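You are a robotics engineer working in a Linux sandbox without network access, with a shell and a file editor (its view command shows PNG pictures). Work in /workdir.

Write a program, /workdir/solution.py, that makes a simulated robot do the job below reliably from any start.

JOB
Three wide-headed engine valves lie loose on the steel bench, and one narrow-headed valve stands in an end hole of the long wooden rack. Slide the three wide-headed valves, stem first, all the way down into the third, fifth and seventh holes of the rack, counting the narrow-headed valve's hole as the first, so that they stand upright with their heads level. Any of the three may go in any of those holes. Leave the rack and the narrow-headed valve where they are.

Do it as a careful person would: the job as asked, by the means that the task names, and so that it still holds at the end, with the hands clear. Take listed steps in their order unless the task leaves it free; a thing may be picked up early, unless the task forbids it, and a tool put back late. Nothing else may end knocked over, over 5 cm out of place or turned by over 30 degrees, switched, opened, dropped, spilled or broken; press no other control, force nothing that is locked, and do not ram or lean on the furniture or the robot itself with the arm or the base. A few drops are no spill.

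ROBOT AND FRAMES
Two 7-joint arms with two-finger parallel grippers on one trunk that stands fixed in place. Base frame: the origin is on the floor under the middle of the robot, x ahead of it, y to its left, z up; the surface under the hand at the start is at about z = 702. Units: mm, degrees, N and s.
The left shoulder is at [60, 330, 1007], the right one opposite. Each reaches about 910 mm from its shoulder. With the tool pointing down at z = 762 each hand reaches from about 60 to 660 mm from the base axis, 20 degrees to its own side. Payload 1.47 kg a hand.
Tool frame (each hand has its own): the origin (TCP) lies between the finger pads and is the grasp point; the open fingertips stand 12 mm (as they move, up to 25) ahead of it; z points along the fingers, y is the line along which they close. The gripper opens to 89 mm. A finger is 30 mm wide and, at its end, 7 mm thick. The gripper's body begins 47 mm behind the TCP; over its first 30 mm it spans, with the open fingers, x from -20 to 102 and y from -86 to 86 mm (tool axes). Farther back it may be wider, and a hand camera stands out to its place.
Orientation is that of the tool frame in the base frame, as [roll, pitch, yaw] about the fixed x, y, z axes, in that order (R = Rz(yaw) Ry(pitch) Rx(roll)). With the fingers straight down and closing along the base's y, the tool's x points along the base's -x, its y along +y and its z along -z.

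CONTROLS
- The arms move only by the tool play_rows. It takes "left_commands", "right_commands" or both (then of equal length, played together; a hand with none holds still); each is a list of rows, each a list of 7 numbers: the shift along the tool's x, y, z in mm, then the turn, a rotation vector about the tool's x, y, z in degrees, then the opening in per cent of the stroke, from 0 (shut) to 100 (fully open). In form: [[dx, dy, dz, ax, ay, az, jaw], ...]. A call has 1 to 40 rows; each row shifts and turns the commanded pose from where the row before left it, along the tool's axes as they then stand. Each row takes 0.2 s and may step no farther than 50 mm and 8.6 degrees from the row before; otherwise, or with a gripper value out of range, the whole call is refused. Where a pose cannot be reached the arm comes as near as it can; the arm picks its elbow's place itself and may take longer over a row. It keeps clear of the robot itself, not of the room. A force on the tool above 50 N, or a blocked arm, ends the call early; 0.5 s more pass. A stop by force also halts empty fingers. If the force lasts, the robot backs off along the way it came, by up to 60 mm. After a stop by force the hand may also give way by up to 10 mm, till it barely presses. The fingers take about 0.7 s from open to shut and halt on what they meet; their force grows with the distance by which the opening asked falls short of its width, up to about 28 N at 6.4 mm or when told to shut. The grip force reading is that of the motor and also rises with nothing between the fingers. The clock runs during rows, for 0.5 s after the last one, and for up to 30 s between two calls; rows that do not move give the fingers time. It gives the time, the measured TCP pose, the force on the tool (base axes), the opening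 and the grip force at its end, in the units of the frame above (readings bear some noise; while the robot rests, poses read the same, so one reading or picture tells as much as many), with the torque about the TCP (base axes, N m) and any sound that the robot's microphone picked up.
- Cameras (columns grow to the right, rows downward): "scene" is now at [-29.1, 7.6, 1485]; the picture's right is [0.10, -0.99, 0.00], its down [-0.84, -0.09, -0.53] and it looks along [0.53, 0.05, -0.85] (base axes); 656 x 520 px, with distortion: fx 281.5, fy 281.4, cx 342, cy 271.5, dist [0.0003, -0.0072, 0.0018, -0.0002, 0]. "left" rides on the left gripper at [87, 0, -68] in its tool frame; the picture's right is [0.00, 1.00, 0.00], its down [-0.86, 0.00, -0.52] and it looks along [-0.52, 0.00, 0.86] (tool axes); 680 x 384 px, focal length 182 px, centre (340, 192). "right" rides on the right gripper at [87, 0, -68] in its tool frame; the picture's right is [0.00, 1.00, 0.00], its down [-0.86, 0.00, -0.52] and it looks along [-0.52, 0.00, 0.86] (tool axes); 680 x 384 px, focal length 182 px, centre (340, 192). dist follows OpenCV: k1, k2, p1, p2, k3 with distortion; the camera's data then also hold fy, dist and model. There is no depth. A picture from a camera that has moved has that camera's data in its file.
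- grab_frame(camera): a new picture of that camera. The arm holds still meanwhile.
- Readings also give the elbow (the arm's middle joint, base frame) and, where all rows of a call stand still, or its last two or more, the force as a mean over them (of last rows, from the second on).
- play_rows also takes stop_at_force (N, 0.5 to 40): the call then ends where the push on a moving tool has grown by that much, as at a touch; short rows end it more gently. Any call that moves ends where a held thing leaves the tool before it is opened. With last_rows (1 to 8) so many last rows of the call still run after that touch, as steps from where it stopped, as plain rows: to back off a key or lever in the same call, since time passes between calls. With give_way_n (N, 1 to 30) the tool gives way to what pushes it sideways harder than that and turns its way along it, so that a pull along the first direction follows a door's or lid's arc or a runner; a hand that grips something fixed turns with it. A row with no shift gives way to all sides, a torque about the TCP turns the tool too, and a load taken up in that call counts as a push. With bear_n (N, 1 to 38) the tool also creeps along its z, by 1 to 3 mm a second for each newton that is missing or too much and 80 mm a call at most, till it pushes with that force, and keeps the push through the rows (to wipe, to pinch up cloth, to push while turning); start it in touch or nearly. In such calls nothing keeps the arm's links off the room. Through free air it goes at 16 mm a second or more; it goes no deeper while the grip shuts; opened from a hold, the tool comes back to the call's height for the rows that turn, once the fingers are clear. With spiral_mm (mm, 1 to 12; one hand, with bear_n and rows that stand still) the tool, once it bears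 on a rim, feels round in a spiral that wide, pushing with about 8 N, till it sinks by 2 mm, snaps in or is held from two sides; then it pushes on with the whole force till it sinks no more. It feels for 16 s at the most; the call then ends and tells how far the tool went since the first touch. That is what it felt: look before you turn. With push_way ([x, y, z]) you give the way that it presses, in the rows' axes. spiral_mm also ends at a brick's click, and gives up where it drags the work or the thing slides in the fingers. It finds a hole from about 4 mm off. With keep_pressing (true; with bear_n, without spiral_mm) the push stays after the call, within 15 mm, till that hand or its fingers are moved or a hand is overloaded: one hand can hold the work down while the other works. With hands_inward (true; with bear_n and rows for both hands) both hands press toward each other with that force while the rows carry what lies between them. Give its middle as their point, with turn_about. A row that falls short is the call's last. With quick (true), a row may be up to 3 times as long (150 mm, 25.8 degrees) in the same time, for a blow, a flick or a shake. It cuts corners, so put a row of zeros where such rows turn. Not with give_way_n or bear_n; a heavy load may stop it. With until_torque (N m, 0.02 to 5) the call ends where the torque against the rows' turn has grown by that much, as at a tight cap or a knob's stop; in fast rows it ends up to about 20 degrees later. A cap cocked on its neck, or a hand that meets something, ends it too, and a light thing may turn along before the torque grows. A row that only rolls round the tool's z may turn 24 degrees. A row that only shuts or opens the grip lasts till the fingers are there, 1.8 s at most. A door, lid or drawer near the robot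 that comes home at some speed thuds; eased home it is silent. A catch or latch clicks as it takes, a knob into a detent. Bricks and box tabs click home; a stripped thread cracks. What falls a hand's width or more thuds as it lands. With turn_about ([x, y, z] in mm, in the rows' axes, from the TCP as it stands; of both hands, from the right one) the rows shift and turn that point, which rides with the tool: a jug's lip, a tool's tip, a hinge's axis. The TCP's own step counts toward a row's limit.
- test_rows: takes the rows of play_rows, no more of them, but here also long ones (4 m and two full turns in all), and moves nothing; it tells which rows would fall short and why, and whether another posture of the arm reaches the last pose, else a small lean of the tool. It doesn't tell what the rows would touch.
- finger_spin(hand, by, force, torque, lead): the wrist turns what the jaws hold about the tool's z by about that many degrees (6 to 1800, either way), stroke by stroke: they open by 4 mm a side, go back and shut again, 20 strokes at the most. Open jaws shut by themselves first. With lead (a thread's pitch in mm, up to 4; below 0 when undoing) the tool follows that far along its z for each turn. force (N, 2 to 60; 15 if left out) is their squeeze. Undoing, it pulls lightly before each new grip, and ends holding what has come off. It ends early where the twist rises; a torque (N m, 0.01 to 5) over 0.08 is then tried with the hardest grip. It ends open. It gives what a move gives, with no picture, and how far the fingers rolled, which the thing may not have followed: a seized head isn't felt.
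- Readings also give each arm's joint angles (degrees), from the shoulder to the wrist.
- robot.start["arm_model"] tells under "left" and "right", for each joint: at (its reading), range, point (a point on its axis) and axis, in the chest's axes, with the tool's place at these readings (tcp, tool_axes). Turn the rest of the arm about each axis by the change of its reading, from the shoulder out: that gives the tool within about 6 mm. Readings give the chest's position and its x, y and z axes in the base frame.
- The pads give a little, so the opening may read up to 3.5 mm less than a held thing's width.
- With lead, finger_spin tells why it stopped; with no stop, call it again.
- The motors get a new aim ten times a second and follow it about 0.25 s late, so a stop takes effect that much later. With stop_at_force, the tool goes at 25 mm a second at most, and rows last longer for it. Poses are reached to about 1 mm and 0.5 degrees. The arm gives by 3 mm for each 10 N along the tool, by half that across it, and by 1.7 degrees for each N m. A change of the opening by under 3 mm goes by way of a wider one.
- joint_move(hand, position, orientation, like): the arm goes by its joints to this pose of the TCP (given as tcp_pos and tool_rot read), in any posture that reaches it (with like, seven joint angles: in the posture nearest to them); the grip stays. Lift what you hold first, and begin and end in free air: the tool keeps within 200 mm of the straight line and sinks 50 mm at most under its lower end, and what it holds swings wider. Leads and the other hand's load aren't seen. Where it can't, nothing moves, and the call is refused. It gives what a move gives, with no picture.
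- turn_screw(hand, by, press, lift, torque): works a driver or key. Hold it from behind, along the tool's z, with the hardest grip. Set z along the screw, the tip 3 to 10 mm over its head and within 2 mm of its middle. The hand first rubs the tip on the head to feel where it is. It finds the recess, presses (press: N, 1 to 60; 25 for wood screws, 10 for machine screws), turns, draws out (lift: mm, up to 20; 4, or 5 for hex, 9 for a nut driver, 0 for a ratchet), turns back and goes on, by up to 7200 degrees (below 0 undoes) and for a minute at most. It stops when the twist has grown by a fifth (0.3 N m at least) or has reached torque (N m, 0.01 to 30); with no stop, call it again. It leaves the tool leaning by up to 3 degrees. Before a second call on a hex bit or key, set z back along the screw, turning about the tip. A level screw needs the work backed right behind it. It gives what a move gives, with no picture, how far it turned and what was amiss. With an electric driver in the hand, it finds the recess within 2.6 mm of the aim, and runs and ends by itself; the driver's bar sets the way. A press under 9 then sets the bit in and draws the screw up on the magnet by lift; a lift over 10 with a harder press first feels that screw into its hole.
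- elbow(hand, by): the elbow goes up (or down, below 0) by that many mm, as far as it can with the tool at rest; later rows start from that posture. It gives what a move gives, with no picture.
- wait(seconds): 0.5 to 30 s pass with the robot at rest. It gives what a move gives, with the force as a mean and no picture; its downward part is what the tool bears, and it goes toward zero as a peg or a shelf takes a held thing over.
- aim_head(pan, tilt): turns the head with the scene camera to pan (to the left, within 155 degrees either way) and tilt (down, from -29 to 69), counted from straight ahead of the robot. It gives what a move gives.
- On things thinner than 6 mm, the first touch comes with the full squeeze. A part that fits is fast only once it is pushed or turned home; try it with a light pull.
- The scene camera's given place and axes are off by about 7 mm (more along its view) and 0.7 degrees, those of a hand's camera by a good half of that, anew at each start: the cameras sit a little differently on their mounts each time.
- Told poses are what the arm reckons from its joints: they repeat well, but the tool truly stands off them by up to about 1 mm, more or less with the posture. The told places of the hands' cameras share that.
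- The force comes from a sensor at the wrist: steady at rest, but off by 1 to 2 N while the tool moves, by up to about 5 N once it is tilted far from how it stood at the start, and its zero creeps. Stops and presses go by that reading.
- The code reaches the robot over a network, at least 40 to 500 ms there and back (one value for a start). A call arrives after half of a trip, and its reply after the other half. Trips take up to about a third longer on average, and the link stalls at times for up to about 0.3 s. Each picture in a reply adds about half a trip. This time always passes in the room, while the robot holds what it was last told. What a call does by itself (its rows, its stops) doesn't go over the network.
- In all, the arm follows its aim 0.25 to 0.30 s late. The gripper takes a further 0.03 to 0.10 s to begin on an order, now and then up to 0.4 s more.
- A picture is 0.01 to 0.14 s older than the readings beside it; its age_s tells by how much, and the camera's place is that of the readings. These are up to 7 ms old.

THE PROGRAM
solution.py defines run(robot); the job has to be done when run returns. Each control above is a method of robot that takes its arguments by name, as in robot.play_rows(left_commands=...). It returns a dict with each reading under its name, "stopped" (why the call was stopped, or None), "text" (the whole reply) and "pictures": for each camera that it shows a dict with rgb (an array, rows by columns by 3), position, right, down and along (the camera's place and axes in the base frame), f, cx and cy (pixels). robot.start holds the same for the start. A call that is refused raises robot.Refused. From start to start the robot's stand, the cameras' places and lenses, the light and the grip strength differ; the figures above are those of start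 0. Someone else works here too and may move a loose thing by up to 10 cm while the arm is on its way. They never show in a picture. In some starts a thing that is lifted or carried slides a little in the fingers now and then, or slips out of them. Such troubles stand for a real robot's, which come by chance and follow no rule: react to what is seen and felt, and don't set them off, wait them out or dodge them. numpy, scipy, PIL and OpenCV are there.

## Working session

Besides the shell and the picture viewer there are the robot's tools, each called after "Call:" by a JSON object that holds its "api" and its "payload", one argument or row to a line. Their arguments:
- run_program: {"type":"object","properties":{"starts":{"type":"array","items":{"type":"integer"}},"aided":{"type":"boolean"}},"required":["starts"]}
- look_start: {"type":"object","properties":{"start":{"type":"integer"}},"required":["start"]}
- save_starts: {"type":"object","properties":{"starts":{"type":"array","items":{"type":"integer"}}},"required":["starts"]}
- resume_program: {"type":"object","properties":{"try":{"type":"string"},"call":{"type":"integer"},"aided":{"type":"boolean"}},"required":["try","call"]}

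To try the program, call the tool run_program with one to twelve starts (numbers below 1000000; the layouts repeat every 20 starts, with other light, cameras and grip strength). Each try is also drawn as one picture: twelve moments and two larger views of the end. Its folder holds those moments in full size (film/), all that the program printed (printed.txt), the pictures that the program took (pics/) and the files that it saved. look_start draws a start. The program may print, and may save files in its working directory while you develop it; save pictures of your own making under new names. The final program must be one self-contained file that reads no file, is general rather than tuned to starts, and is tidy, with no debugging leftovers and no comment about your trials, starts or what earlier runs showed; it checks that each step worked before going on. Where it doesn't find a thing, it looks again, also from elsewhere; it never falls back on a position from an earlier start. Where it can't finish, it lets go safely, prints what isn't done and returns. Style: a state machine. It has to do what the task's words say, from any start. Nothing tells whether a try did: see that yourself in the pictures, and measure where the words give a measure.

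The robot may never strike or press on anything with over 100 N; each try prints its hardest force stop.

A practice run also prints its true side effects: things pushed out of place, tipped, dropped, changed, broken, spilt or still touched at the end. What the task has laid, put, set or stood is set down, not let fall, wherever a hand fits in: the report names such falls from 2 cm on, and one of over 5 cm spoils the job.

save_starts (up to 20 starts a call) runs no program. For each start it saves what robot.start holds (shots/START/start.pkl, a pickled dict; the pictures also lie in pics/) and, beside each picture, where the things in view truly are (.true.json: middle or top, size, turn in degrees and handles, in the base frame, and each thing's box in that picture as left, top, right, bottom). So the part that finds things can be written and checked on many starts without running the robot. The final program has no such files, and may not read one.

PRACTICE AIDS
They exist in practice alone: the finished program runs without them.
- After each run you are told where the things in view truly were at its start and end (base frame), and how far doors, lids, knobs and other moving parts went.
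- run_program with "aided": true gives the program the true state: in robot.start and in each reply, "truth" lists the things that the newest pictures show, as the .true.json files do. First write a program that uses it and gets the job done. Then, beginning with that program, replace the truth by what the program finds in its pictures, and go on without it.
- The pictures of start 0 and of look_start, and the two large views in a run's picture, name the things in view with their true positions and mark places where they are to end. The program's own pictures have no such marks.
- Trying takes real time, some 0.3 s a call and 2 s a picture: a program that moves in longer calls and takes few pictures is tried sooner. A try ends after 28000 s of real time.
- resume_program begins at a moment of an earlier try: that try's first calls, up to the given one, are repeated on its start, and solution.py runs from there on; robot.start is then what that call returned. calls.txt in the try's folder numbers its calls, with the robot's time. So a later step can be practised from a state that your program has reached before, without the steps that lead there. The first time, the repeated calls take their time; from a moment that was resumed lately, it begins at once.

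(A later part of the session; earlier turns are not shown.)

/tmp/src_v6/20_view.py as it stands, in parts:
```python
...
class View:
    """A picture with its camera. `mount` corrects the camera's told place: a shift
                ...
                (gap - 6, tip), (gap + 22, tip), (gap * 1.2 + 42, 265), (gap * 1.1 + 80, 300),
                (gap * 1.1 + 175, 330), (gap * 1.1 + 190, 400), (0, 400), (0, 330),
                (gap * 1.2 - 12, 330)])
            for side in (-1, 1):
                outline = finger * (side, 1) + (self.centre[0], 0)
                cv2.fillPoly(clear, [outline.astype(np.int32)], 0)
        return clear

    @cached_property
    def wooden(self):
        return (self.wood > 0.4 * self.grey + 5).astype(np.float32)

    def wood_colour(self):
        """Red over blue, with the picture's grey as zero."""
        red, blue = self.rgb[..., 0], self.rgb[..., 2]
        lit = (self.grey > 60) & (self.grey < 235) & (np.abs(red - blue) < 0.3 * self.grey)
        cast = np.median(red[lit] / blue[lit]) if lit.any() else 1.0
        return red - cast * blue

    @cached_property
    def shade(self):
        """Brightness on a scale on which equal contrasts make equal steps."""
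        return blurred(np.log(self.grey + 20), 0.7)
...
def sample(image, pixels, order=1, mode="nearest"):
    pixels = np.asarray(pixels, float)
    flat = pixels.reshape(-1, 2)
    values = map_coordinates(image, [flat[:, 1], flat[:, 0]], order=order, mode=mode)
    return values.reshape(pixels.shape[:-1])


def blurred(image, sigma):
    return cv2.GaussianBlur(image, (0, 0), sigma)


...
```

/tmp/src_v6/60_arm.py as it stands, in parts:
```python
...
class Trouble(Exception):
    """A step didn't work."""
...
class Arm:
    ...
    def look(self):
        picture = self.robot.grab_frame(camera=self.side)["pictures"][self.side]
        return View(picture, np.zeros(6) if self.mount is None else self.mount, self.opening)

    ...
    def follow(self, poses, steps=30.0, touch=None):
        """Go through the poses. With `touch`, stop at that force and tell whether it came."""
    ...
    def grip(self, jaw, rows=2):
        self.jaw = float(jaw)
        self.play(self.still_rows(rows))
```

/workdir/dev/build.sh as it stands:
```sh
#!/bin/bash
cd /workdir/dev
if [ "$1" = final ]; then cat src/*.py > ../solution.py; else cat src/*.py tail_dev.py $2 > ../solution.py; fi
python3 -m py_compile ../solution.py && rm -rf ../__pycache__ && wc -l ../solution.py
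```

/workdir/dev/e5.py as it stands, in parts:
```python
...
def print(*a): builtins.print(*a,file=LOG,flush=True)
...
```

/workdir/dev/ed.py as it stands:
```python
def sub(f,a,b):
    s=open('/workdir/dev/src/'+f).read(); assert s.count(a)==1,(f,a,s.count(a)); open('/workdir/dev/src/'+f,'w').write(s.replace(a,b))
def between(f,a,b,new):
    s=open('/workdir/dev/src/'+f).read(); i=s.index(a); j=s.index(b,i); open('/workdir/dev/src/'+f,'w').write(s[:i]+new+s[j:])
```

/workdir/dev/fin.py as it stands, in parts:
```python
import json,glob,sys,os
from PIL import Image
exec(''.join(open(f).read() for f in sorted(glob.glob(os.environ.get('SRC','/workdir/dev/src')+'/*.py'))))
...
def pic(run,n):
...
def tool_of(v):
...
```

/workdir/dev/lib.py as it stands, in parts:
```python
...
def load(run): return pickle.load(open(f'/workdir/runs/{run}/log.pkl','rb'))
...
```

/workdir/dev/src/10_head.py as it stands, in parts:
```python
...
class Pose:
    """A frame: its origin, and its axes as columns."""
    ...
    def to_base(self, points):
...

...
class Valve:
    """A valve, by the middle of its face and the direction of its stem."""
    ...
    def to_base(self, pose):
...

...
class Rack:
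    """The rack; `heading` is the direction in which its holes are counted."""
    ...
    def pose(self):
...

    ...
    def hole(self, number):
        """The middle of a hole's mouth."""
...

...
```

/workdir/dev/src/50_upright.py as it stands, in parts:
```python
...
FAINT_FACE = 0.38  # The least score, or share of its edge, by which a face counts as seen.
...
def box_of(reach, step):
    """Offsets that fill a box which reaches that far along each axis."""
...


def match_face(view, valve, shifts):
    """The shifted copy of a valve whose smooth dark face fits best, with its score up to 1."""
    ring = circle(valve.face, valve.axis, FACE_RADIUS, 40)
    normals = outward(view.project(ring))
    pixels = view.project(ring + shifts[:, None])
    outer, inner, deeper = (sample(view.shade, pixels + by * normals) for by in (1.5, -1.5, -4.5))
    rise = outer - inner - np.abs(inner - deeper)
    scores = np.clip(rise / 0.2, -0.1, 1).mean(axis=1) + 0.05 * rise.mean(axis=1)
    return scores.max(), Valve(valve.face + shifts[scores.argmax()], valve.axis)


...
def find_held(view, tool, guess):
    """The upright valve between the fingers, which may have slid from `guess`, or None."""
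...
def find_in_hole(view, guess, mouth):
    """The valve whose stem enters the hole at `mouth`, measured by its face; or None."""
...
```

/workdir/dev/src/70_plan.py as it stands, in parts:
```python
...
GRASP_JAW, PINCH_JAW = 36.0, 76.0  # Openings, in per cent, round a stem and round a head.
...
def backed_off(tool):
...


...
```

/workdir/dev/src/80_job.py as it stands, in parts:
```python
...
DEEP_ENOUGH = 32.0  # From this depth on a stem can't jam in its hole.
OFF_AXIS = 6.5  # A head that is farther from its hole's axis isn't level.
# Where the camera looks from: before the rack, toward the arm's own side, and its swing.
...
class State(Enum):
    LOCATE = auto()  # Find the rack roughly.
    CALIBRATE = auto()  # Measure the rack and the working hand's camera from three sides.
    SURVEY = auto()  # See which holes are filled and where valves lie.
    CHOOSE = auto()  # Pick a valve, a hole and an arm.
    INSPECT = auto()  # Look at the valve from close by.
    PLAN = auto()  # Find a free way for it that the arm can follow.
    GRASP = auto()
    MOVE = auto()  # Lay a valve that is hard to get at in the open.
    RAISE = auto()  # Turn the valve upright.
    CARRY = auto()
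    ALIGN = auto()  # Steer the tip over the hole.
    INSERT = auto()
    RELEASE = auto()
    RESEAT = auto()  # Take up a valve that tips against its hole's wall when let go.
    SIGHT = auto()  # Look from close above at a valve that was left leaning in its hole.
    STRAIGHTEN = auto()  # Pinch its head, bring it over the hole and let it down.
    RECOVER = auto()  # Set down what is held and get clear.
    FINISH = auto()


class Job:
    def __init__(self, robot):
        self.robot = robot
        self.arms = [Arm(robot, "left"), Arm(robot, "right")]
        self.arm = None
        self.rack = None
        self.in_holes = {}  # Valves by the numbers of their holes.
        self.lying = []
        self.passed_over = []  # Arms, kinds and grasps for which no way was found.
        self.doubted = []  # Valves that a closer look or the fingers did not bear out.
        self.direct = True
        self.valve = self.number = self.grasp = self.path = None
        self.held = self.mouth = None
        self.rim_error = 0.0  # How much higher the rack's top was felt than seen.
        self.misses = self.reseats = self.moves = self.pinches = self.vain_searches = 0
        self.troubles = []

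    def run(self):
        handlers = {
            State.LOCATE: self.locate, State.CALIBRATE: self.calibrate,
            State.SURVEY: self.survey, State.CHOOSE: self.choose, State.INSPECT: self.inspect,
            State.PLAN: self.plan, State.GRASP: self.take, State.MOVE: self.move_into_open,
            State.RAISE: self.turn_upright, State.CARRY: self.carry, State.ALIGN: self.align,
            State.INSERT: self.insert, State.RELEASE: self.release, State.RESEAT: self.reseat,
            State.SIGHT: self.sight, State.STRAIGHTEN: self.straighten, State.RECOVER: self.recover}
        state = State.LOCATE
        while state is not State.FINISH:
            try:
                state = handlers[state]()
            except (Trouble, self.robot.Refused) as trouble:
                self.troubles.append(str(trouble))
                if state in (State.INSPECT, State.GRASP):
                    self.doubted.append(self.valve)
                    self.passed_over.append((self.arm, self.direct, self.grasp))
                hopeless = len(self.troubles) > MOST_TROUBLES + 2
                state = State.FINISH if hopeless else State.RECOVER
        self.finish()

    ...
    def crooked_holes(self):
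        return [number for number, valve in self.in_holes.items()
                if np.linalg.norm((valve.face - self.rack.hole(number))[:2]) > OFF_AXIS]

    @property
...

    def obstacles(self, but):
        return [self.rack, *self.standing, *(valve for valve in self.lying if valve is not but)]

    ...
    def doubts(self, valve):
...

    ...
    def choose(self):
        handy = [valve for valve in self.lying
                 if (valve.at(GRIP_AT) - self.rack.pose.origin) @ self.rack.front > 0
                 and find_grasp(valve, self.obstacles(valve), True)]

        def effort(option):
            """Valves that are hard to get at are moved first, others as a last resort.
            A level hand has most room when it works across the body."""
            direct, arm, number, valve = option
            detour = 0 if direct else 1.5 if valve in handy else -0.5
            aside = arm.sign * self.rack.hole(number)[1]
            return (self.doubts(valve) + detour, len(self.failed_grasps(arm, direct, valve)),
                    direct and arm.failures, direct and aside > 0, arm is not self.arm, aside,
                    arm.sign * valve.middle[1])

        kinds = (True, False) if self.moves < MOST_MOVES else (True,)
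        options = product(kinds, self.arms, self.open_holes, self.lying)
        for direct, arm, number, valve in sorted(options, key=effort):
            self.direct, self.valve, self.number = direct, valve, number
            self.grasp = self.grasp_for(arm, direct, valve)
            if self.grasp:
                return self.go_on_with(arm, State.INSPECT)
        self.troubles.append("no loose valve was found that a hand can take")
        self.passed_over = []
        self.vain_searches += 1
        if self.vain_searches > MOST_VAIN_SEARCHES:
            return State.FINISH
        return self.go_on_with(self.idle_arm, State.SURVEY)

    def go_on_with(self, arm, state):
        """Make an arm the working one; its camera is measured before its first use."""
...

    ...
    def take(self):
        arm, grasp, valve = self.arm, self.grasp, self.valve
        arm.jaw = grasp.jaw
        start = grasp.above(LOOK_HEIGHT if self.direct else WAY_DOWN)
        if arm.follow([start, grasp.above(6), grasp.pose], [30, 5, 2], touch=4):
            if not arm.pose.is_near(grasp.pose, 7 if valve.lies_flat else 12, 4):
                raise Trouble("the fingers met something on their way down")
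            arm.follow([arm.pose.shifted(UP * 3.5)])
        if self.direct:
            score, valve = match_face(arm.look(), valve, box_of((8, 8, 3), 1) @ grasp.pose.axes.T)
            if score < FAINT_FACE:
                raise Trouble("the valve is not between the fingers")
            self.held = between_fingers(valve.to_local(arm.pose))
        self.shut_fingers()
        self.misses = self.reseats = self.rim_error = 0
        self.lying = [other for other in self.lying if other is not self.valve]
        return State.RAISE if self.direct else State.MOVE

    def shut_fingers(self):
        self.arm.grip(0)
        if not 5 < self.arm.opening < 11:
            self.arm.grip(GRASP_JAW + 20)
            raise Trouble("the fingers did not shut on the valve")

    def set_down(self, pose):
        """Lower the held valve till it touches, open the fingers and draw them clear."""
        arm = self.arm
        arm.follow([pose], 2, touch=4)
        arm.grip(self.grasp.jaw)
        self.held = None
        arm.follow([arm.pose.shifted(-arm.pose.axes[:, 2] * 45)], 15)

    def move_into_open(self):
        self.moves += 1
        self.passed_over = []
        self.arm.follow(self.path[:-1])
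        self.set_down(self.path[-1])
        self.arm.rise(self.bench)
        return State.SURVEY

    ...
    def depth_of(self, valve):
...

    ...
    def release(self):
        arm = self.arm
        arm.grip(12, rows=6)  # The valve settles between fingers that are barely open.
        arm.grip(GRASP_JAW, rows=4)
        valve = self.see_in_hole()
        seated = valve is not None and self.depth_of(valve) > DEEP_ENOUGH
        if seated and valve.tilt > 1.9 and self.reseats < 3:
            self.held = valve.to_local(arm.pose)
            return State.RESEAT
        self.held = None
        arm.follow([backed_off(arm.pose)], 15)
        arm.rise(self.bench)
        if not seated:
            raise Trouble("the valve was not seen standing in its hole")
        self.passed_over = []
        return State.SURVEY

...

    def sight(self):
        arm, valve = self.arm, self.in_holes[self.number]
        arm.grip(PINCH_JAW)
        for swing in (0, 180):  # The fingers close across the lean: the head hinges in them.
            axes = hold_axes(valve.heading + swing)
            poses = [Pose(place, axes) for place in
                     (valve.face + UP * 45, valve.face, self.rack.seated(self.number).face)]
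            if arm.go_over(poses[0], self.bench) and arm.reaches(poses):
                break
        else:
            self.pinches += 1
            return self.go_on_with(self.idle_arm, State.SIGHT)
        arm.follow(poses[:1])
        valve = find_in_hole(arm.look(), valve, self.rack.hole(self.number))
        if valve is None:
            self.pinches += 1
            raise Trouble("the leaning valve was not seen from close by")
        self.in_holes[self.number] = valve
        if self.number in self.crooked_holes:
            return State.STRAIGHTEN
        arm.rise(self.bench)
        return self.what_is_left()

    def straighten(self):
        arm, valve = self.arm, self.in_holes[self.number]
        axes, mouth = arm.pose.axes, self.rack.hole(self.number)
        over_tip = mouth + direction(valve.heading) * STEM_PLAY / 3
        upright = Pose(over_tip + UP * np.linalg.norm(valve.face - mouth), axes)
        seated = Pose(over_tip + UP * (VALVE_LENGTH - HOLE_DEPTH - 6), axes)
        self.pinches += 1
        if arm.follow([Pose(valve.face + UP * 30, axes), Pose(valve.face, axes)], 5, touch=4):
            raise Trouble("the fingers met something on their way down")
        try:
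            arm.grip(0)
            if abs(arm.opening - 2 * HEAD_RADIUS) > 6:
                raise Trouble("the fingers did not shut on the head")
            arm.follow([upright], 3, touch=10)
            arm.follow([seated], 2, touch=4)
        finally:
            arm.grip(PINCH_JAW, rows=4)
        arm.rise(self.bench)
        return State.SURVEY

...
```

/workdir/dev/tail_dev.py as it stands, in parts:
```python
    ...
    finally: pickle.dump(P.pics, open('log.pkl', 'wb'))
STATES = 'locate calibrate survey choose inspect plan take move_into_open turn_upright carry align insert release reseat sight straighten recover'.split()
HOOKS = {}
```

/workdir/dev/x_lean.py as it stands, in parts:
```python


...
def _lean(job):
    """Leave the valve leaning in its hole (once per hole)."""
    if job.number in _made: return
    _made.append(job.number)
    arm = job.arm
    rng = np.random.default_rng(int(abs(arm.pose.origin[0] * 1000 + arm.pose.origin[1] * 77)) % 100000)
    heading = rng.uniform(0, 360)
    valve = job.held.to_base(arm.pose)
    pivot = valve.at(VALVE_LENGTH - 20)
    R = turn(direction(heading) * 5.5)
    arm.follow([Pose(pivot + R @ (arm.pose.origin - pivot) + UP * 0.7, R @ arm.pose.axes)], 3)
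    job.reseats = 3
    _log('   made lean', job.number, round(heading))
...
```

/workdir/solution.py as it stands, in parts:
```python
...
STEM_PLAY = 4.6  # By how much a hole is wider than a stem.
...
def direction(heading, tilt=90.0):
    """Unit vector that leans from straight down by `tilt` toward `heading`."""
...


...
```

```bash
cd /workdir/dev; cp -r src /tmp/src_v8; python3 - <<'EOF'
exec(open('/workdir/dev/ed.py').read())
sub('20_view.py','''    @cached_property
    def edges(self):''','''    @cached_property
    def blue_shade(self):
        """The same for blue alone, in which a lit brown face is still darker than steel."""
        return blurred(np.log(self.rgb[..., 2] + 20), 0.7)

    @cached_property
    def edges(self):''')
sub('50_upright.py','''    outer, inner, deeper = (sample(view.shade, pixels + by * normals) for by in (1.5, -1.5, -4.5))
    rise = outer - inner - np.abs(inner - deeper)
''','''    rise = -np.inf
    for shade in (view.shade, view.blue_shade):
        outer, inner, deeper = (sample(shade, pixels + by * normals) for by in (1.5, -1.5, -4.5))
        rise = np.maximum(rise, outer - inner - np.abs(inner - deeper))
''')
sub('80_job.py','''            score, valve = match_face(arm.look(), valve, box_of((8, 8, 3), 1) @ grasp.pose.axes.T)
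            if score < FAINT_FACE:
                raise Trouble("the valve is not between the fingers")
''','''            score, seen = match_face(arm.look(), valve, box_of((8, 8, 3), 1) @ grasp.pose.axes.T)
            if score > FAINT_FACE / 2:
                valve = seen
            elif not self.doubts(valve):  # If it is found there again, the fingers decide.
                raise Trouble("the valve is not between the fingers")
''')
sub('80_job.py','''        self.shut_fingers()
        self.misses = self.reseats = self.rim_error = 0
        self.lying = [other for other in self.lying if other is not self.valve]
        return State.RAISE if self.direct else State.MOVE

    def shut_fingers(self):
        self.arm.grip(0)
        if not 5 < self.arm.opening < 11:
            self.arm.grip(GRASP_JAW + 20)
            raise Trouble("the fingers did not shut on the valve")
''','''        arm.grip(0)
        if not 5 < arm.opening < 11:
            arm.grip(GRASP_JAW + 20)
            raise Trouble("the fingers did not shut on the valve")
        self.misses = self.rim_error = 0
        self.lying = [other for other in self.lying if other is not self.valve]
        return State.RAISE if self.direct else State.MOVE
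''')
between('80_job.py','''        seated = valve is not None and self.depth_of(valve) > DEEP_ENOUGH''','''    def sight(self):''','''        self.held = None
        arm.follow([backed_off(arm.pose)], 15)
        arm.rise(self.bench)
        if valve is None or self.depth_of(valve) < DEEP_ENOUGH:
            raise Trouble("the valve was not seen standing in its hole")
        self.in_holes[self.number] = valve
        self.passed_over = []
        return State.SIGHT if valve.tilt > 1.9 else State.SURVEY

''')
sub('80_job.py','''            return self.go_on_with(self.idle_arm, State.SIGHT)''','''            return self.go_on_with(self.idle_arm, State.SURVEY)''')
sub('80_job.py','''        if self.number in self.crooked_holes:
            return State.STRAIGHTEN''','''        if self.off_axis(self.number) > CLOSE_OFF_AXIS:
            return State.STRAIGHTEN''')
sub('80_job.py','''        return [number for number, valve in self.in_holes.items()
                if np.linalg.norm((valve.face - self.rack.hole(number))[:2]) > OFF_AXIS]
''','''        return [number for number in self.in_holes if self.off_axis(number) > OFF_AXIS]
''')
sub('80_job.py','''    def obstacles(self, but):''','''    def off_axis(self, number):
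        return np.linalg.norm((self.in_holes[number].face - self.rack.hole(number))[:2])

    def obstacles(self, but):''')
sub('80_job.py','''OFF_AXIS = 6.5  # A head that is farther from its hole's axis isn't level.''','''# A head that shows farther from its hole's axis isn't level: in a survey, and from close by.
OFF_AXIS, CLOSE_OFF_AXIS = 6.5, 4.5''')
sub('80_job.py','''    RESEAT = auto()  # Take up a valve that tips against its hole's wall when let go.
    SIGHT = auto()  # Look from close above at a valve that was left leaning in its hole.''','''    SIGHT = auto()  # Look from close above at a valve that seems to lean in its hole.''')
sub('80_job.py','self.misses = self.reseats = self.moves','self.misses = self.moves')
sub('80_job.py','''            State.INSERT: self.insert, State.RELEASE: self.release, State.RESEAT: self.reseat,
            State.SIGHT: self.sight, State.STRAIGHTEN: self.straighten, State.RECOVER: self.recover}''','''            State.INSERT: self.insert, State.RELEASE: self.release, State.SIGHT: self.sight,
            State.STRAIGHTEN: self.straighten, State.RECOVER: self.recover}''')
EOF
sed -i 's/ release reseat sight/ release sight/' tail_dev.py; grep -n -i reseat src/*.py
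cat > t_seat.py <<'EOF'
exec(open('/workdir/dev/fin.py').read())
import pickle
from multiprocessing import Pool
def job(run):
    out=[]
    try: P=pickle.load(open(f'/workdir/runs/{run}/log.pkl','rb'))
    except Exception as e: return out
    for i,p in enumerate(P):
        if p['tag'] not in ('carry','align','insert','release') or p['held'] is None: continue
        s=p['state']; c=p['cam']
        tool=Pose(np.array(s[c+'_tcp_pos'],float),Rotation.from_euler('xyz',s[c+'_tool_rot'],degrees=True).as_matrix())
        v=View(p['pic'],p['mount'],s[c+'_opening']); g=Valve(*p['held']).to_base(tool); rack=Rack(*p['rack'])
        r=find_held(v,tool,g) if p['tag'] in('carry','align') else find_in_hole(v,g,rack.hole(p['number']))
        out.append((run,i,p['tag'],None if r is None else np.append(r.face,r.tip).round(2).tolist()))
    return out
runs=[os.path.basename(r) for r in sorted(glob.glob('/workdir/runs/*')) if os.path.basename(r)[:3] in ('020','022','024','039','040')]
with Pool(2) as p: res=sum(p.map(job,runs),[])
json.dump(res,open(sys.argv[1],'w'))
EOF
time python3 t_seat.py /tmp/new.json; SRC=/tmp/src_v8 python3 t_seat.py /tmp/old.json; python3 - <<'EOF'
import json,numpy as np
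a,b=json.load(open('/tmp/old.json')),json.load(open('/tmp/new.json'))
for tag in ('carry','align','insert','release'):
    x=[(p,q) for p,q in zip(a,b) if p[2]==tag]
    d=[np.abs(np.subtract(p[3],q[3])).max() for p,q in x if p[3] and q[3]]
    print(tag,len(x),'none old',sum(p[3] is None for p,q in x),'new',[(q[0],q[1]) for p,q in x if q[3] is None],'diff',np.percentile(d,[50,90,99,100]).round(2))
EOF
```

```text
carry 85 none old 0 new [] diff [0.   0.   0.02 0.02]
align 177 none old 0 new [] diff [0.   0.   0.11 0.36]
insert 62 none old 0 new [] diff [0.   0.   0.01 0.01]
release 51 none old 0 new [] diff [0.   0.   0.01 0.01]
real	0m22.225s
user	0m39.473s
sys	0m2.587s
```

```bash
cd /workdir/dev; sed -i 's/R = turn(direction(heading) \* 5.5)/R = turn(direction(heading) * rng.uniform(2.5, 4.5))/' x_lean.py; ./build.sh dev x_lean.py
```

```text
1828 ../solution.py
```

Call:
{"api": "run_program", "payload": {
  "starts": [131,124],
  "aided": true
}}

```text
start 131: the program ran to its end; ended at 294 s after 160 calls; force stops 0; side effects: none; picture: runs/042_start131/film.png
truly, at the start (base frame, mm): inlet valve middle [354.0, 117.0, 714.0], turned -64.0 degrees; rack hole 3 top [480.0, 70.0, 710.0], turned 180.0 degrees; inlet valve middle [354.0, -3.0, 714.0], turned -64.0 degrees; rack hole 5 top [480.0, -26.0, 710.0], turned 180.0 degrees; inlet valve middle [354.0, -123.0, 714.0], turned -64.0 degrees; rack hole 7 top [480.0, -122.0, 710.0], turned 180.0 degrees; exhaust valve middle [480.0, 166.0, 775.0], turned 180.0 degrees; cream rag middle [752.0, -171.0, 838.0], its own corners [[763.0, -120.0, 820.0], [694.0, -145.0, 843.0], [739.0, -211.0, 815.0], [801.0, -175.0, 834.0]], 53% lying open; second valve guide middle [782.0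, -219.0, 839.0], slid to 0.0 (shut 0.0, open 1.0); third valve guide middle [787.0, -268.0, 839.0], slid to 0.0 (shut 0.0, open 1.0); cam bearing cap middle [568.0, 201.0, 713.0], turned -179.0 degrees; fourth valve guide middle [793.0, -316.0, 839.0], slid to 0.0 (shut 0.0, open 1.0); cam bearing cap middle [566.0, 243.0, 713.0], turned -178.0 degrees; cam bearing cap middle [563.0, 159.0, 713.0], turned 179.0 degrees; cam bearing cap middle [567.0, 117.0, 713.0], turned 179.0 degrees; valve stem seal middle [565.0, 296.0, 712.0], turned 180.0 degrees
truly, at the end (base frame, mm): inlet valve middle [479.0, 71.0, 775.0], turned 179.0 degrees; rack hole 3 top [480.0, 70.0, 710.0], turned 180.0 degrees; inlet valve middle [481.0, -27.0, 775.0], turned 146.0 degrees; rack hole 5 top [480.0, -26.0, 710.0], turned 180.0 degrees; inlet valve middle [481.0, -121.0, 775.0], turned 147.0 degrees; rack hole 7 top [480.0, -122.0, 710.0], turned 180.0 degrees; exhaust valve middle [480.0, 166.0, 775.0], turned 180.0 degrees; wooden valve rack middle [480.0, -2.0, 727.0], turned 180.0 degrees; cam bearing cap middle [565.0, 75.0, 713.0], turned 180.0 degrees; wire brush middle [530.0, 525.0, 722.0], turned -90.0 degrees; cam bearing cap middle [567.0, 117.0, 713.0], turned 179.0 degrees; valve stem seal middle [534.0, 344.0, 712.0], turned 180.0 degrees; cam bearing cap middle [563.0, 159.0, 713.0], turned 179.0 degrees; valve stem seal middle [549.0, 320.0, 712.0], turned 180.0 degrees; valve stem seal middle [565.0, 344.0, 712.0], turned 180.0 degrees; valve stem seal middle [534.0, 296.0, 712.0], turned 180.0 degrees
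truly, parts that move: second valve guide slides from 0 (shut) to 1 (open) mm: 0 at the start, 0 to 0 on the way, 0 at the end; third valve guide slides from 0 (shut) to 1 (open) mm: 0 at the start, 0 to 0 on the way, 0 at the end; fourth valve guide slides from 0 (shut) to 1 (open) mm: 0 at the start, 0 to 0 on the way, 0 at the end; fifth valve guide slides from 0 (shut) to 1 (open) mm: 0 at the start, 0 to 0 on the way, 0 at the end; sixth valve guide slides from 0 (shut) to 1 (open) mm: 0 at the start, 0 to 0 on the way, 0 at the end; seventh valve guide slides from 0 (shut) to 1 (open) mm: 0 at the start, 0 to 0 on the way, 0 at the end
Done: the three wide-headed valves stand in holes 3, 5 and 7.

start 124: the program ran to its end; ended at 408 s after 190 calls; force stops 0; side effects: none; picture: runs/042_start124/film.png
truly, at the start (base frame, mm): inlet valve middle [404.0, 167.0, 714.0], turned -64.0 degrees; rack hole 3 top [530.0, 120.0, 710.0], turned 180.0 degrees; inlet valve middle [404.0, 47.0, 714.0], turned -64.0 degrees; rack hole 5 top [530.0, 24.0, 710.0], turned 180.0 degrees; inlet valve middle [404.0, -73.0, 714.0], turned -64.0 degrees; rack hole 7 top [530.0, -72.0, 710.0], turned 180.0 degrees; exhaust valve middle [530.0, 216.0, 775.0], turned 180.0 degrees; wooden valve rack middle [530.0, 48.0, 727.0], turned 180.0 degrees; cream rag middle [802.0, -121.0, 838.0], its own corners [[813.0, -70.0, 820.0], [744.0, -95.0, 843.0], [789.0, -161.0, 815.0], [851.0, -125.0, 834.0]], 53% lying open; third valve guide middle [837.0, -218.0, 839.0], slid to 0.0 (shut 0.0, open 1.0); fourth valve guide middle [843.0, -266.0, 839.0], slid to 0.0 (shut 0.0, open 1.0); cam bearing cap middle [613.0, 209.0, 713.0], turned 179.0 degrees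; cam bearing cap middle [617.0, 167.0, 713.0], turned 179.0 degrees; cam bearing cap middle [618.0, 251.0, 713.0], turned -179.0 degrees; cam bearing cap middle [615.0, 125.0, 713.0], turned 180.0 degrees; cam bearing cap middle [616.0, 293.0, 713.0], turned -178.0 degrees
truly, at the end (base frame, mm): inlet valve middle [531.0, 120.0, 775.0], turned 177.0 degrees; rack hole 3 top [529.0, 120.0, 710.0], turned -180.0 degrees; inlet valve middle [531.0, 22.0, 775.0], turned -98.0 degrees; rack hole 5 top [529.0, 24.0, 710.0], turned -180.0 degrees; inlet valve middle [531.0, -72.0, 775.0], turned 144.0 degrees; rack hole 7 top [529.0, -72.0, 710.0], turned -180.0 degrees; exhaust valve middle [529.0, 216.0, 775.0], turned -180.0 degrees; wooden valve rack middle [529.0, 48.0, 727.0], turned -180.0 degrees; cam bearing cap middle [615.0, 125.0, 713.0], turned 180.0 degrees; cam bearing cap middle [617.0, 167.0, 713.0], turned 179.0 degrees; cam bearing cap middle [613.0, 209.0, 713.0], turned 179.0 degrees; cam bearing cap middle [618.0, 251.0, 713.0], turned -179.0 degrees; wire hook middle [610.0, -525.0, 704.0], turned -155.0 degrees; cam bearing cap middle [616.0, 293.0, 713.0], turned -178.0 degrees; spring retainer middle [720.0, 192.0, 710.0], turned 180.0 degrees; cream rag middle [802.0, -121.0, 838.0], its own corners [[813.0, -70.0, 820.0], [744.0, -95.0, 843.0], [789.0, -161.0, 815.0], [851.0, -125.0, 834.0]], 53% lying open
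truly, parts that move: third valve guide slides from 0 (shut) to 1 (open) mm: 0 at the start, 0 to 0 on the way, 0 at the end; fourth valve guide slides from 0 (shut) to 1 (open) mm: 0 at the start, 0 to 0 on the way, 0 at the end; second valve guide slides from 0 (shut) to 1 (open) mm: 0 at the start, 0 to 0 on the way, 0 at the end
Done: the three wide-headed valves stand in holes 3, 5 and 7.
```

```bash
cd /workdir/runs; for d in 042_start*; do echo == $d; grep -E "made |release|survey|sight|straighten|TROUBLE|REFUSED|Error" $d/log.txt | cut -c1-190; done
```

```text
== 042_start124
29 survey>CHOOSE p4-4 cpu5 filled [] lying [406.7 166.6]h3 [406.8  46. ]h3 [406.6 -73.5]h4
   made lean 3 187
93 release>SIGHT p11-11 cpu0 true [529.0, 123.0, 776.0] t4
103 sight>STRAIGHTEN p12-12 cpu0 right hole 3 off [-0.1  7.2  1.1] true [529.0, 123.0, 776.0] t4
118 straighten>SURVEY p13-12 cpu0 
123 survey>SIGHT p13-13 cpu5 filled [(3, [8.0, 2.0, -0.0])] lying [406.9  44.6]h2 [406.  -74.7]h2
135 sight>STRAIGHTEN p14-14 cpu0 right hole 3 off [11.7  0.7  4.9] true [533.0, 120.0, 776.0] t4
150 straighten>SURVEY p15-14 cpu0 
153 survey>CHOOSE p15-15 cpu6 filled [(3, [-6.0, -3.0, -0.0])] lying [406.6  45.7]h2 [407.  -73.3]h3
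   made lean 5 269
217 release>SIGHT p22-22 cpu0 true [526.0, 23.0, 776.0] t3
228 sight>STRAIGHTEN p23-23 cpu0 right hole 5 off [-5.9  2.5  0.3] true [526.0, 23.0, 776.0] t3
243 straighten>SURVEY p24-23 cpu0 
248 survey>SIGHT p24-24 cpu7 filled [(3, [-7.0, -1.0, -0.0]), (5, [1.0, -3.0, -0.0])] lying [406.9 -74.7]h2
265 sight>STRAIGHTEN p25-25 cpu0 right hole 3 off [-5.6  0.7  0.1] true [527.0, 119.0, 776.0] t3
279 straighten>SURVEY p26-25 cpu0 
285 survey>CHOOSE p26-26 cpu5 filled [(3, [2.0, 0.0, -0.0]), (5, [-0.0, -3.0, -0.0])] lying [407.6 -75.6]h0
313 survey>CHOOSE p30-30 cpu5 filled [(3, [2.0, 2.0, -0.0]), (5, [1.0, -1.0, -0.0])] lying [405.  -72.7]h2
   made lean 7 281
377 release>SIGHT p37-37 cpu0 true [526.0, -73.0, 776.0] t4
388 sight>STRAIGHTEN p38-38 cpu0 left hole 7 off [-6.3 -0.4  1.4] true [526.0, -73.0, 776.0] t4
402 straighten>SURVEY p39-38 cpu0 
408 survey>FINISH p39-39 cpu0 filled [(3, [2.0, 2.0, -0.0]), (5, [1.0, -1.0, -0.0]), (7, [2.0, -1.0, -0.0])] lying 
== 042_start131
32 survey>CHOOSE p4-5 cpu8 filled [] lying [357.4  -3.5]h1 [357.8 117.5]h1 [ 355.8 -118.2]h2
   made lean 7 332
85 release>SIGHT p12-12 cpu0 true [477.0, -125.0, 776.0] t5
94 sight>STRAIGHTEN p13-13 cpu0 left hole 7 off [-6.  -5.2  1. ] true [477.0, -125.0, 776.0] t5
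106 straighten>SURVEY p14-13 cpu0 
110 survey>CHOOSE p14-14 cpu6 filled [(7, [2.0, 0.0, -0.0])] lying [356.9  -3.7]h1 [357.3 117.8]h2
   made lean 5 147
166 release>SIGHT p21-21 cpu0 true [482.0, -23.0, 776.0] t4
173 sight>STRAIGHTEN p22-22 cpu0 left hole 5 off [3.1 7.3 0.5] true [482.0, -23.0, 776.0] t4
185 straighten>SURVEY p23-22 cpu0 
188 survey>CHOOSE p23-23 cpu7 filled [(5, [1.0, -1.0, -0.0]), (7, [1.0, -0.0, -0.0])] lying [357.9 117.3]h2
213 survey>CHOOSE p27-27 cpu6 filled [(5, [1.0, -3.0, -0.0]), (7, [1.0, -1.0, -0.0])] lying [357.7 117.2]h3
   made lean 3 34
272 release>SIGHT p34-34 cpu0 true [483.0, 67.0, 776.0] t5
278 sight>STRAIGHTEN p35-35 cpu0 right hole 3 off [ 6.  -6.9  0.4] true [483.0, 67.0, 776.0] t5
291 straighten>SURVEY p36-35 cpu0 
294 survey>FINISH p36-36 cpu0 filled [(3, [-1.0, 2.0, -0.0]), (5, [2.0, -2.0, -0.0]), (7, [2.0, -1.0, -0.0])] lying 
```

```bash
cd /workdir/dev; python3 - <<'EOF'
exec(open('/workdir/dev/ed.py').read())
sub('80_job.py','''        over_tip = mouth + direction(valve.heading) * STEM_PLAY / 3
''','''        tip_aside = np.interp(self.off_axis(self.number), (7, 11), (0, STEM_PLAY / 3))
        over_tip = mouth + direction(valve.heading) * tip_aside
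''')
EOF
./build.sh final; cp ../solution.py final_v9.py; awk 'length>100' ../solution.py; sed -n '/    def release/,/# Getting out/p' ../solution.py
```

```text
1743 ../solution.py
    def release(self):
        arm = self.arm
        arm.grip(12, rows=6)  # The valve settles between fingers that are barely open.
        arm.grip(GRASP_JAW, rows=4)
        valve = self.see_in_hole()
        self.held = None
        arm.follow([backed_off(arm.pose)], 15)
        arm.rise(self.bench)
        if valve is None or self.depth_of(valve) < DEEP_ENOUGH:
            raise Trouble("the valve was not seen standing in its hole")
        self.in_holes[self.number] = valve
        self.passed_over = []
        return State.SIGHT if valve.tilt > 1.9 else State.SURVEY

    def sight(self):
        arm, valve = self.arm, self.in_holes[self.number]
        arm.grip(PINCH_JAW)
        for swing in (0, 180):  # The fingers close across the lean: the head hinges in them.
            axes = hold_axes(valve.heading + swing)
            poses = [Pose(place, axes) for place in
                     (valve.face + UP * 45, valve.face, self.rack.seated(self.number).face)]
            if arm.go_over(poses[0], self.bench) and arm.reaches(poses):
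                break
        else:
            self.pinches += 1
            return self.go_on_with(self.idle_arm, State.SURVEY)
        arm.follow(poses[:1])
        valve = find_in_hole(arm.look(), valve, self.rack.hole(self.number))
        if valve is None:
            self.pinches += 1
            raise Trouble("the leaning valve was not seen from close by")
        self.in_holes[self.number] = valve
        if self.off_axis(self.number) > CLOSE_OFF_AXIS:
            return State.STRAIGHTEN
        arm.rise(self.bench)
        return self.what_is_left()

    def straighten(self):
        arm, valve = self.arm, self.in_holes[self.number]
        axes, mouth = arm.pose.axes, self.rack.hole(self.number)
        tip_aside = np.interp(self.off_axis(self.number), (7, 11), (0, STEM_PLAY / 3))
        over_tip = mouth + direction(valve.heading) * tip_aside
        upright = Pose(over_tip + UP * np.linalg.norm(valve.face - mouth), axes)
        seated = Pose(over_tip + UP * (VALVE_LENGTH - HOLE_DEPTH - 6), axes)
        self.pinches += 1
        if arm.follow([Pose(valve.face + UP * 30, axes), Pose(valve.face, axes)], 5, touch=4):
            raise Trouble("the fingers met something on their way down")
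        try:
            arm.grip(0)
            if abs(arm.opening - 2 * HEAD_RADIUS) > 6:
                raise Trouble("the fingers did not shut on the head")
            arm.follow([upright], 3, touch=10)
            arm.follow([seated], 2, touch=4)
        finally:
            arm.grip(PINCH_JAW, rows=4)
        arm.rise(self.bench)
        return State.SURVEY

    # Getting out of trouble.
```

Call:
{"api": "run_program", "payload": {
  "starts": [136,137,138,139,140]
}}

```text
start 136: the program ran to its end; ended at 264 s after 129 calls; force stops 0; side effects: none; picture: runs/043_start136/film.png
truly, at the start (base frame, mm): inlet valve middle [354.0, 117.0, 714.0], turned -64.0 degrees; rack hole 3 top [480.0, 70.0, 710.0], turned 180.0 degrees; inlet valve middle [354.0, -3.0, 714.0], turned -64.0 degrees; rack hole 5 top [480.0, -26.0, 710.0], turned 180.0 degrees; inlet valve middle [354.0, -123.0, 714.0], turned -64.0 degrees; rack hole 7 top [480.0, -122.0, 710.0], turned 180.0 degrees; exhaust valve middle [480.0, 166.0, 775.0], turned 180.0 degrees; cam bearing cap middle [568.0, 201.0, 713.0], turned -179.0 degrees; cam bearing cap middle [566.0, 243.0, 713.0], turned -178.0 degrees; cam bearing cap middle [563.0, 159.0, 713.0], turned 179.0 degrees; valve stem seal middle [565.0, 296.0, 712.0], turned 180.0 degrees; valve stem seal middle [534.0, 296.0, 712.0], turned 180.0 degrees; valve stem seal middle [596.0, 296.0, 712.0], turned 180.0 degrees; cam bearing cap middle [567.0, 117.0, 713.0], turned 179.0 degrees; valve stem seal middle [549.0, 320.0, 712.0], turned 180.0 degrees; valve stem seal middle [581.0, 320.0, 712.0], turned 180.0 degrees
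truly, at the end (base frame, mm): inlet valve middle [481.0, 70.0, 775.0], turned 178.0 degrees; rack hole 3 top [480.0, 70.0, 710.0], turned 180.0 degrees; inlet valve middle [480.0, -27.0, 775.0], turned 148.0 degrees; rack hole 5 top [480.0, -26.0, 710.0], turned 180.0 degrees; inlet valve middle [480.0, -122.0, 775.0], turned 149.0 degrees; rack hole 7 top [480.0, -122.0, 710.0], turned 180.0 degrees; exhaust valve middle [480.0, 166.0, 775.0], turned 180.0 degrees; wooden valve rack middle [480.0, -2.0, 727.0], turned 180.0 degrees; cam bearing cap middle [565.0, 75.0, 713.0], turned 180.0 degrees; cam bearing cap middle [567.0, 117.0, 713.0], turned 179.0 degrees; cam bearing cap middle [563.0, 159.0, 713.0], turned 179.0 degrees; cam bearing cap middle [568.0, 201.0, 713.0], turned -179.0 degrees; wire hook middle [560.0, -575.0, 704.0], turned -155.0 degrees; cam bearing cap middle [566.0, 243.0, 713.0], turned -178.0 degrees; spring retainer middle [670.0, 142.0, 710.0], turned 180.0 degrees; cream rag middle [752.0, -171.0, 838.0], its own corners [[763.0, -120.0, 820.0], [694.0, -145.0, 843.0], [739.0, -211.0, 815.0], [801.0, -175.0, 834.0]], 53% lying open
truly, parts that move: fourth valve guide slides from 0 (shut) to 1 (open) mm: 0 at the start, 0 to 0 on the way, 0 at the end; second valve guide slides from 0 (shut) to 1 (open) mm: 0 at the start, 0 to 0 on the way, 0 at the end; third valve guide slides from 0 (shut) to 1 (open) mm: 0 at the start, 0 to 0 on the way, 0 at the end; sixth valve guide slides from 0 (shut) to 1 (open) mm: 0 at the start, 0 to 0 on the way, 0 at the end
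Done: the three wide-headed valves stand in holes 3, 5 and 7.

start 137: the program ran to its end; ended at 243 s after 119 calls; force stops 0; side effects: none; picture: runs/043_start137/film.png
truly, at the start (base frame, mm): inlet valve middle [354.0, 117.0, 714.0], turned -64.0 degrees; rack hole 3 top [480.0, 70.0, 710.0], turned 180.0 degrees; inlet valve middle [354.0, -3.0, 714.0], turned -64.0 degrees; rack hole 5 top [480.0, -26.0, 710.0], turned 180.0 degrees; inlet valve middle [354.0, -123.0, 714.0], turned -64.0 degrees; rack hole 7 top [480.0, -122.0, 710.0], turned 180.0 degrees; exhaust valve middle [480.0, 166.0, 775.0], turned 180.0 degrees; fourth valve guide middle [793.0, -316.0, 839.0], slid to 0.0 (shut 0.0, open 1.0); third valve guide middle [787.0, -268.0, 839.0], slid to 0.0 (shut 0.0, open 1.0); fifth valve guide middle [798.0, -365.0, 839.0], slid to 0.0 (shut 0.0, open 1.0); cream rag middle [752.0, -171.0, 838.0], its own corners [[763.0, -120.0, 820.0], [694.0, -145.0, 843.0], [739.0, -211.0, 815.0], [801.0, -175.0, 834.0]], 53% lying open; second valve guide middle [782.0, -219.0, 839.0], slid to 0.0 (shut 0.0, open 1.0); sixth valve guide middle [803.0, -414.0, 839.0], slid to 0.0 (shut 0.0, open 1.0); cylinder head middle [804.0, -335.0, 806.0], turned -174.0 degrees; seventh valve guide middle [808.0, -462.0, 839.0], slid to 0.0 (shut 0.0, open 1.0); valve stem seal middle [534.0, 296.0, 712.0], turned 180.0 degrees
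truly, at the end (base frame, mm): inlet valve middle [481.0, 70.0, 775.0], turned 173.0 degrees; rack hole 3 top [480.0, 70.0, 710.0], turned 180.0 degrees; inlet valve middle [481.0, -27.0, 775.0], turned 148.0 degrees; rack hole 5 top [480.0, -26.0, 710.0], turned 180.0 degrees; inlet valve middle [480.0, -122.0, 775.0], turned 143.0 degrees; rack hole 7 top [480.0, -122.0, 710.0], turned 180.0 degrees; exhaust valve middle [480.0, 166.0, 775.0], turned 180.0 degrees; wooden valve rack middle [480.0, -2.0, 727.0], turned 180.0 degrees; wire brush middle [530.0, 525.0, 722.0], turned -90.0 degrees; cam bearing cap middle [565.0, 75.0, 713.0], turned 180.0 degrees; cam bearing cap middle [567.0, 117.0, 713.0], turned 179.0 degrees; valve stem seal middle [534.0, 344.0, 712.0], turned 180.0 degrees; cam bearing cap middle [563.0, 159.0, 713.0], turned 179.0 degrees; valve stem seal middle [549.0, 320.0, 712.0], turned 180.0 degrees; valve stem seal middle [565.0, 344.0, 712.0], turned 180.0 degrees; valve stem seal middle [534.0, 296.0, 712.0], turned 180.0 degrees
truly, parts that move: fourth valve guide slides from 0 (shut) to 1 (open) mm: 0 at the start, 0 to 0 on the way, 0 at the end; third valve guide slides from 0 (shut) to 1 (open) mm: 0 at the start, 0 to 0 on the way, 0 at the end; fifth valve guide slides from 0 (shut) to 1 (open) mm: 0 at the start, 0 to 0 on the way, 0 at the end; second valve guide slides from 0 (shut) to 1 (open) mm: 0 at the start, 0 to 0 on the way, 0 at the end; sixth valve guide slides from 0 (shut) to 1 (open) mm: 0 at the start, 0 to 0 on the way, 0 at the end; seventh valve guide slides from 0 (shut) to 1 (open) mm: 0 at the start, 0 to 0 on the way, 0 at the end
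Done: the three wide-headed valves stand in holes 3, 5 and 7.

start 138: the program ran to its end; ended at 302 s after 128 calls; force stops 0; side effects: none; picture: runs/043_start138/film.png
truly, at the start (base frame, mm): inlet valve middle [354.0, 117.0, 714.0], turned -64.0 degrees; rack hole 3 top [480.0, 70.0, 710.0], turned 180.0 degrees; inlet valve middle [354.0, -3.0, 714.0], turned -64.0 degrees; rack hole 5 top [480.0, -26.0, 710.0], turned 180.0 degrees; inlet valve middle [354.0, -123.0, 714.0], turned -64.0 degrees; rack hole 7 top [480.0, -122.0, 710.0], turned 180.0 degrees; exhaust valve middle [480.0, 166.0, 775.0], turned 180.0 degrees; cam bearing cap middle [566.0, 243.0, 713.0], turned -178.0 degrees; valve stem seal middle [534.0, 296.0, 712.0], turned 180.0 degrees; cam bearing cap middle [568.0, 201.0, 713.0], turned -179.0 degrees; valve stem seal middle [565.0, 296.0, 712.0], turned 180.0 degrees; valve stem seal middle [549.0, 320.0, 712.0], turned 180.0 degrees; cam bearing cap middle [563.0, 159.0, 713.0], turned 179.0 degrees; valve stem seal middle [534.0, 344.0, 712.0], turned 180.0 degrees; valve stem seal middle [596.0, 296.0, 712.0], turned 180.0 degrees; valve stem seal middle [581.0, 320.0, 712.0], turned 180.0 degrees
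truly, at the end (base frame, mm): inlet valve middle [481.0, 69.0, 775.0], turned -180.0 degrees; rack hole 3 top [480.0, 70.0, 710.0], turned 180.0 degrees; inlet valve middle [478.0, -28.0, 775.0], turned 147.0 degrees; rack hole 5 top [480.0, -26.0, 710.0], turned 180.0 degrees; inlet valve middle [481.0, -122.0, 775.0], turned 147.0 degrees; rack hole 7 top [480.0, -122.0, 710.0], turned 180.0 degrees; exhaust valve middle [480.0, 166.0, 775.0], turned 180.0 degrees; wooden valve rack middle [480.0, -2.0, 727.0], turned 180.0 degrees; wire brush middle [530.0, 525.0, 722.0], turned -90.0 degrees; cam bearing cap middle [565.0, 75.0, 713.0], turned 180.0 degrees; cam bearing cap middle [567.0, 117.0, 713.0], turned 179.0 degrees; valve stem seal middle [534.0, 344.0, 712.0], turned 180.0 degrees; cam bearing cap middle [563.0, 159.0, 713.0], turned 179.0 degrees; valve stem seal middle [549.0, 320.0, 712.0], turned 180.0 degrees; valve stem seal middle [565.0, 344.0, 712.0], turned 180.0 degrees; valve stem seal middle [534.0, 296.0, 712.0], turned 180.0 degrees
truly, parts that move: second valve guide slides from 0 (shut) to 1 (open) mm: 0 at the start, 0 to 0 on the way, 0 at the end; third valve guide slides from 0 (shut) to 1 (open) mm: 0 at the start, 0 to 0 on the way, 0 at the end; fifth valve guide slides from 0 (shut) to 1 (open) mm: 0 at the start, 0 to 0 on the way, 0 at the end; sixth valve guide slides from 0 (shut) to 1 (open) mm: 0 at the start, 0 to 0 on the way, 0 at the end; fourth valve guide slides from 0 (shut) to 1 (open) mm: 0 at the start, 0 to 0 on the way, 0 at the end
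Done: the three wide-headed valves stand in holes 3, 5 and 7.

start 139: the program ran to its end; ended at 394 s after 167 calls; force stops 0; side effects: none; picture: runs/043_start139/film.png
truly, at the start (base frame, mm): inlet valve middle [354.0, 117.0, 714.0], turned -64.0 degrees; rack hole 3 top [480.0, 70.0, 710.0], turned 180.0 degrees; inlet valve middle [354.0, -3.0, 714.0], turned -64.0 degrees; rack hole 5 top [480.0, -26.0, 710.0], turned 180.0 degrees; inlet valve middle [354.0, -123.0, 714.0], turned -64.0 degrees; rack hole 7 top [480.0, -122.0, 710.0], turned 180.0 degrees; exhaust valve middle [480.0, 166.0, 775.0], turned 180.0 degrees; cream rag middle [752.0, -171.0, 838.0], its own corners [[763.0, -120.0, 820.0], [694.0, -145.0, 843.0], [739.0, -211.0, 815.0], [801.0, -175.0, 834.0]], 53% lying open; second valve guide middle [782.0, -219.0, 839.0], slid to 0.0 (shut 0.0, open 1.0); third valve guide middle [787.0, -268.0, 839.0], slid to 0.0 (shut 0.0, open 1.0); fourth valve guide middle [793.0, -316.0, 839.0], slid to 0.0 (shut 0.0, open 1.0); fifth valve guide middle [798.0, -365.0, 839.0], slid to 0.0 (shut 0.0, open 1.0); cylinder head middle [804.0, -335.0, 806.0], turned -174.0 degrees; sixth valve guide middle [803.0, -414.0, 839.0], slid to 0.0 (shut 0.0, open 1.0); cam bearing cap middle [563.0, 159.0, 713.0], turned 179.0 degrees; wooden valve rack middle [480.0, -2.0, 727.0], turned 180.0 degrees
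truly, at the end (base frame, mm): inlet valve middle [481.0, 70.0, 775.0], turned 177.0 degrees; rack hole 3 top [480.0, 70.0, 710.0], turned 180.0 degrees; inlet valve middle [480.0, -26.0, 775.0], turned 145.0 degrees; rack hole 5 top [480.0, -26.0, 710.0], turned 180.0 degrees; inlet valve middle [479.0, -122.0, 775.0], turned 148.0 degrees; rack hole 7 top [480.0, -122.0, 710.0], turned 180.0 degrees; exhaust valve middle [480.0, 166.0, 775.0], turned 180.0 degrees; wooden valve rack middle [480.0, -2.0, 727.0], turned 180.0 degrees; cam bearing cap middle [565.0, 75.0, 713.0], turned 180.0 degrees; cam bearing cap middle [567.0, 117.0, 713.0], turned 179.0 degrees; cam bearing cap middle [563.0, 159.0, 713.0], turned 179.0 degrees; cam bearing cap middle [568.0, 201.0, 713.0], turned -179.0 degrees; wire hook middle [560.0, -575.0, 704.0], turned -155.0 degrees; cam bearing cap middle [566.0, 243.0, 713.0], turned -178.0 degrees; spring retainer middle [670.0, 142.0, 710.0], turned 180.0 degrees; cream rag middle [752.0, -171.0, 838.0], its own corners [[763.0, -120.0, 820.0], [694.0, -145.0, 843.0], [739.0, -211.0, 815.0], [801.0, -175.0, 834.0]], 53% lying open
truly, parts that move: second valve guide slides from 0 (shut) to 1 (open) mm: 0 at the start, 0 to 0 on the way, 0 at the end; third valve guide slides from 0 (shut) to 1 (open) mm: 0 at the start, 0 to 0 on the way, 0 at the end; fourth valve guide slides from 0 (shut) to 1 (open) mm: 0 at the start, 0 to 0 on the way, 0 at the end; fifth valve guide slides from 0 (shut) to 1 (open) mm: 0 at the start, 0 to 0 on the way, 0 at the end; sixth valve guide slides from 0 (shut) to 1 (open) mm: 0 at the start, 0 to 0 on the way, 0 at the end
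Done: the three wide-headed valves stand in holes 3, 5 and 7.

start 140: the program ran to its end; ended at 252 s after 116 calls; force stops 0; side effects: none; picture: runs/043_start140/film.png
truly, at the start (base frame, mm): inlet valve middle [354.0, 67.0, 714.0], turned -64.0 degrees; rack hole 3 top [480.0, 20.0, 710.0], turned 180.0 degrees; inlet valve middle [354.0, -53.0, 714.0], turned -64.0 degrees; rack hole 5 top [480.0, -76.0, 710.0], turned 180.0 degrees; inlet valve middle [354.0, -173.0, 714.0], turned -64.0 degrees; rack hole 7 top [480.0, -172.0, 710.0], turned 180.0 degrees; exhaust valve middle [480.0, 116.0, 775.0], turned 180.0 degrees; cam bearing cap middle [565.0, 193.0, 713.0], turned -178.0 degrees; cam bearing cap middle [568.0, 151.0, 713.0], turned -179.0 degrees; cam bearing cap middle [563.0, 109.0, 713.0], turned 179.0 degrees; valve stem seal middle [565.0, 246.0, 712.0], turned 180.0 degrees; valve stem seal middle [534.0, 246.0, 712.0], turned 180.0 degrees; valve stem seal middle [596.0, 246.0, 712.0], turned 180.0 degrees; valve stem seal middle [549.0, 270.0, 712.0], turned 180.0 degrees; valve stem seal middle [581.0, 270.0, 712.0], turned 180.0 degrees; cam bearing cap middle [567.0, 67.0, 713.0], turned 179.0 degrees
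truly, at the end (base frame, mm): inlet valve middle [481.0, 20.0, 775.0], turned 179.0 degrees; rack hole 3 top [480.0, 20.0, 710.0], turned 180.0 degrees; inlet valve middle [480.0, -77.0, 775.0], turned 148.0 degrees; inlet valve middle [480.0, -173.0, 775.0], turned 148.0 degrees; rack hole 7 top [480.0, -172.0, 710.0], turned 180.0 degrees; exhaust valve middle [480.0, 116.0, 775.0], turned 180.0 degrees; wooden valve rack middle [480.0, -52.0, 727.0], turned 180.0 degrees; wire brush middle [530.0, 475.0, 722.0], turned -90.0 degrees; cam bearing cap middle [565.0, 25.0, 713.0], turned 180.0 degrees; cam bearing cap middle [567.0, 67.0, 713.0], turned 179.0 degrees; cam bearing cap middle [563.0, 109.0, 713.0], turned 179.0 degrees; valve stem seal middle [534.0, 294.0, 712.0], turned 180.0 degrees; paint brush middle [600.0, 480.0, 710.0], turned -88.0 degrees; valve stem seal middle [565.0, 294.0, 712.0], turned 180.0 degrees; valve stem seal middle [549.0, 270.0, 712.0], turned 180.0 degrees; cam bearing cap middle [568.0, 151.0, 713.0], turned -179.0 degrees
truly, parts that move: second valve guide slides from 0 (shut) to 1 (open) mm: 0 at the start, 0 to 0 on the way, 0 at the end; third valve guide slides from 0 (shut) to 1 (open) mm: 0 at the start, 0 to 0 on the way, 0 at the end; fourth valve guide slides from 0 (shut) to 1 (open) mm: 0 at the start, 0 to 0 on the way, 0 at the end; fifth valve guide slides from 0 (shut) to 1 (open) mm: 0 at the start, 0 to 0 on the way, 0 at the end; sixth valve guide slides from 0 (shut) to 1 (open) mm: 0 at the start, 0 to 0 on the way, 0 at the end
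Done: the three wide-headed valves stand in holes 3, 5 and 7.
```

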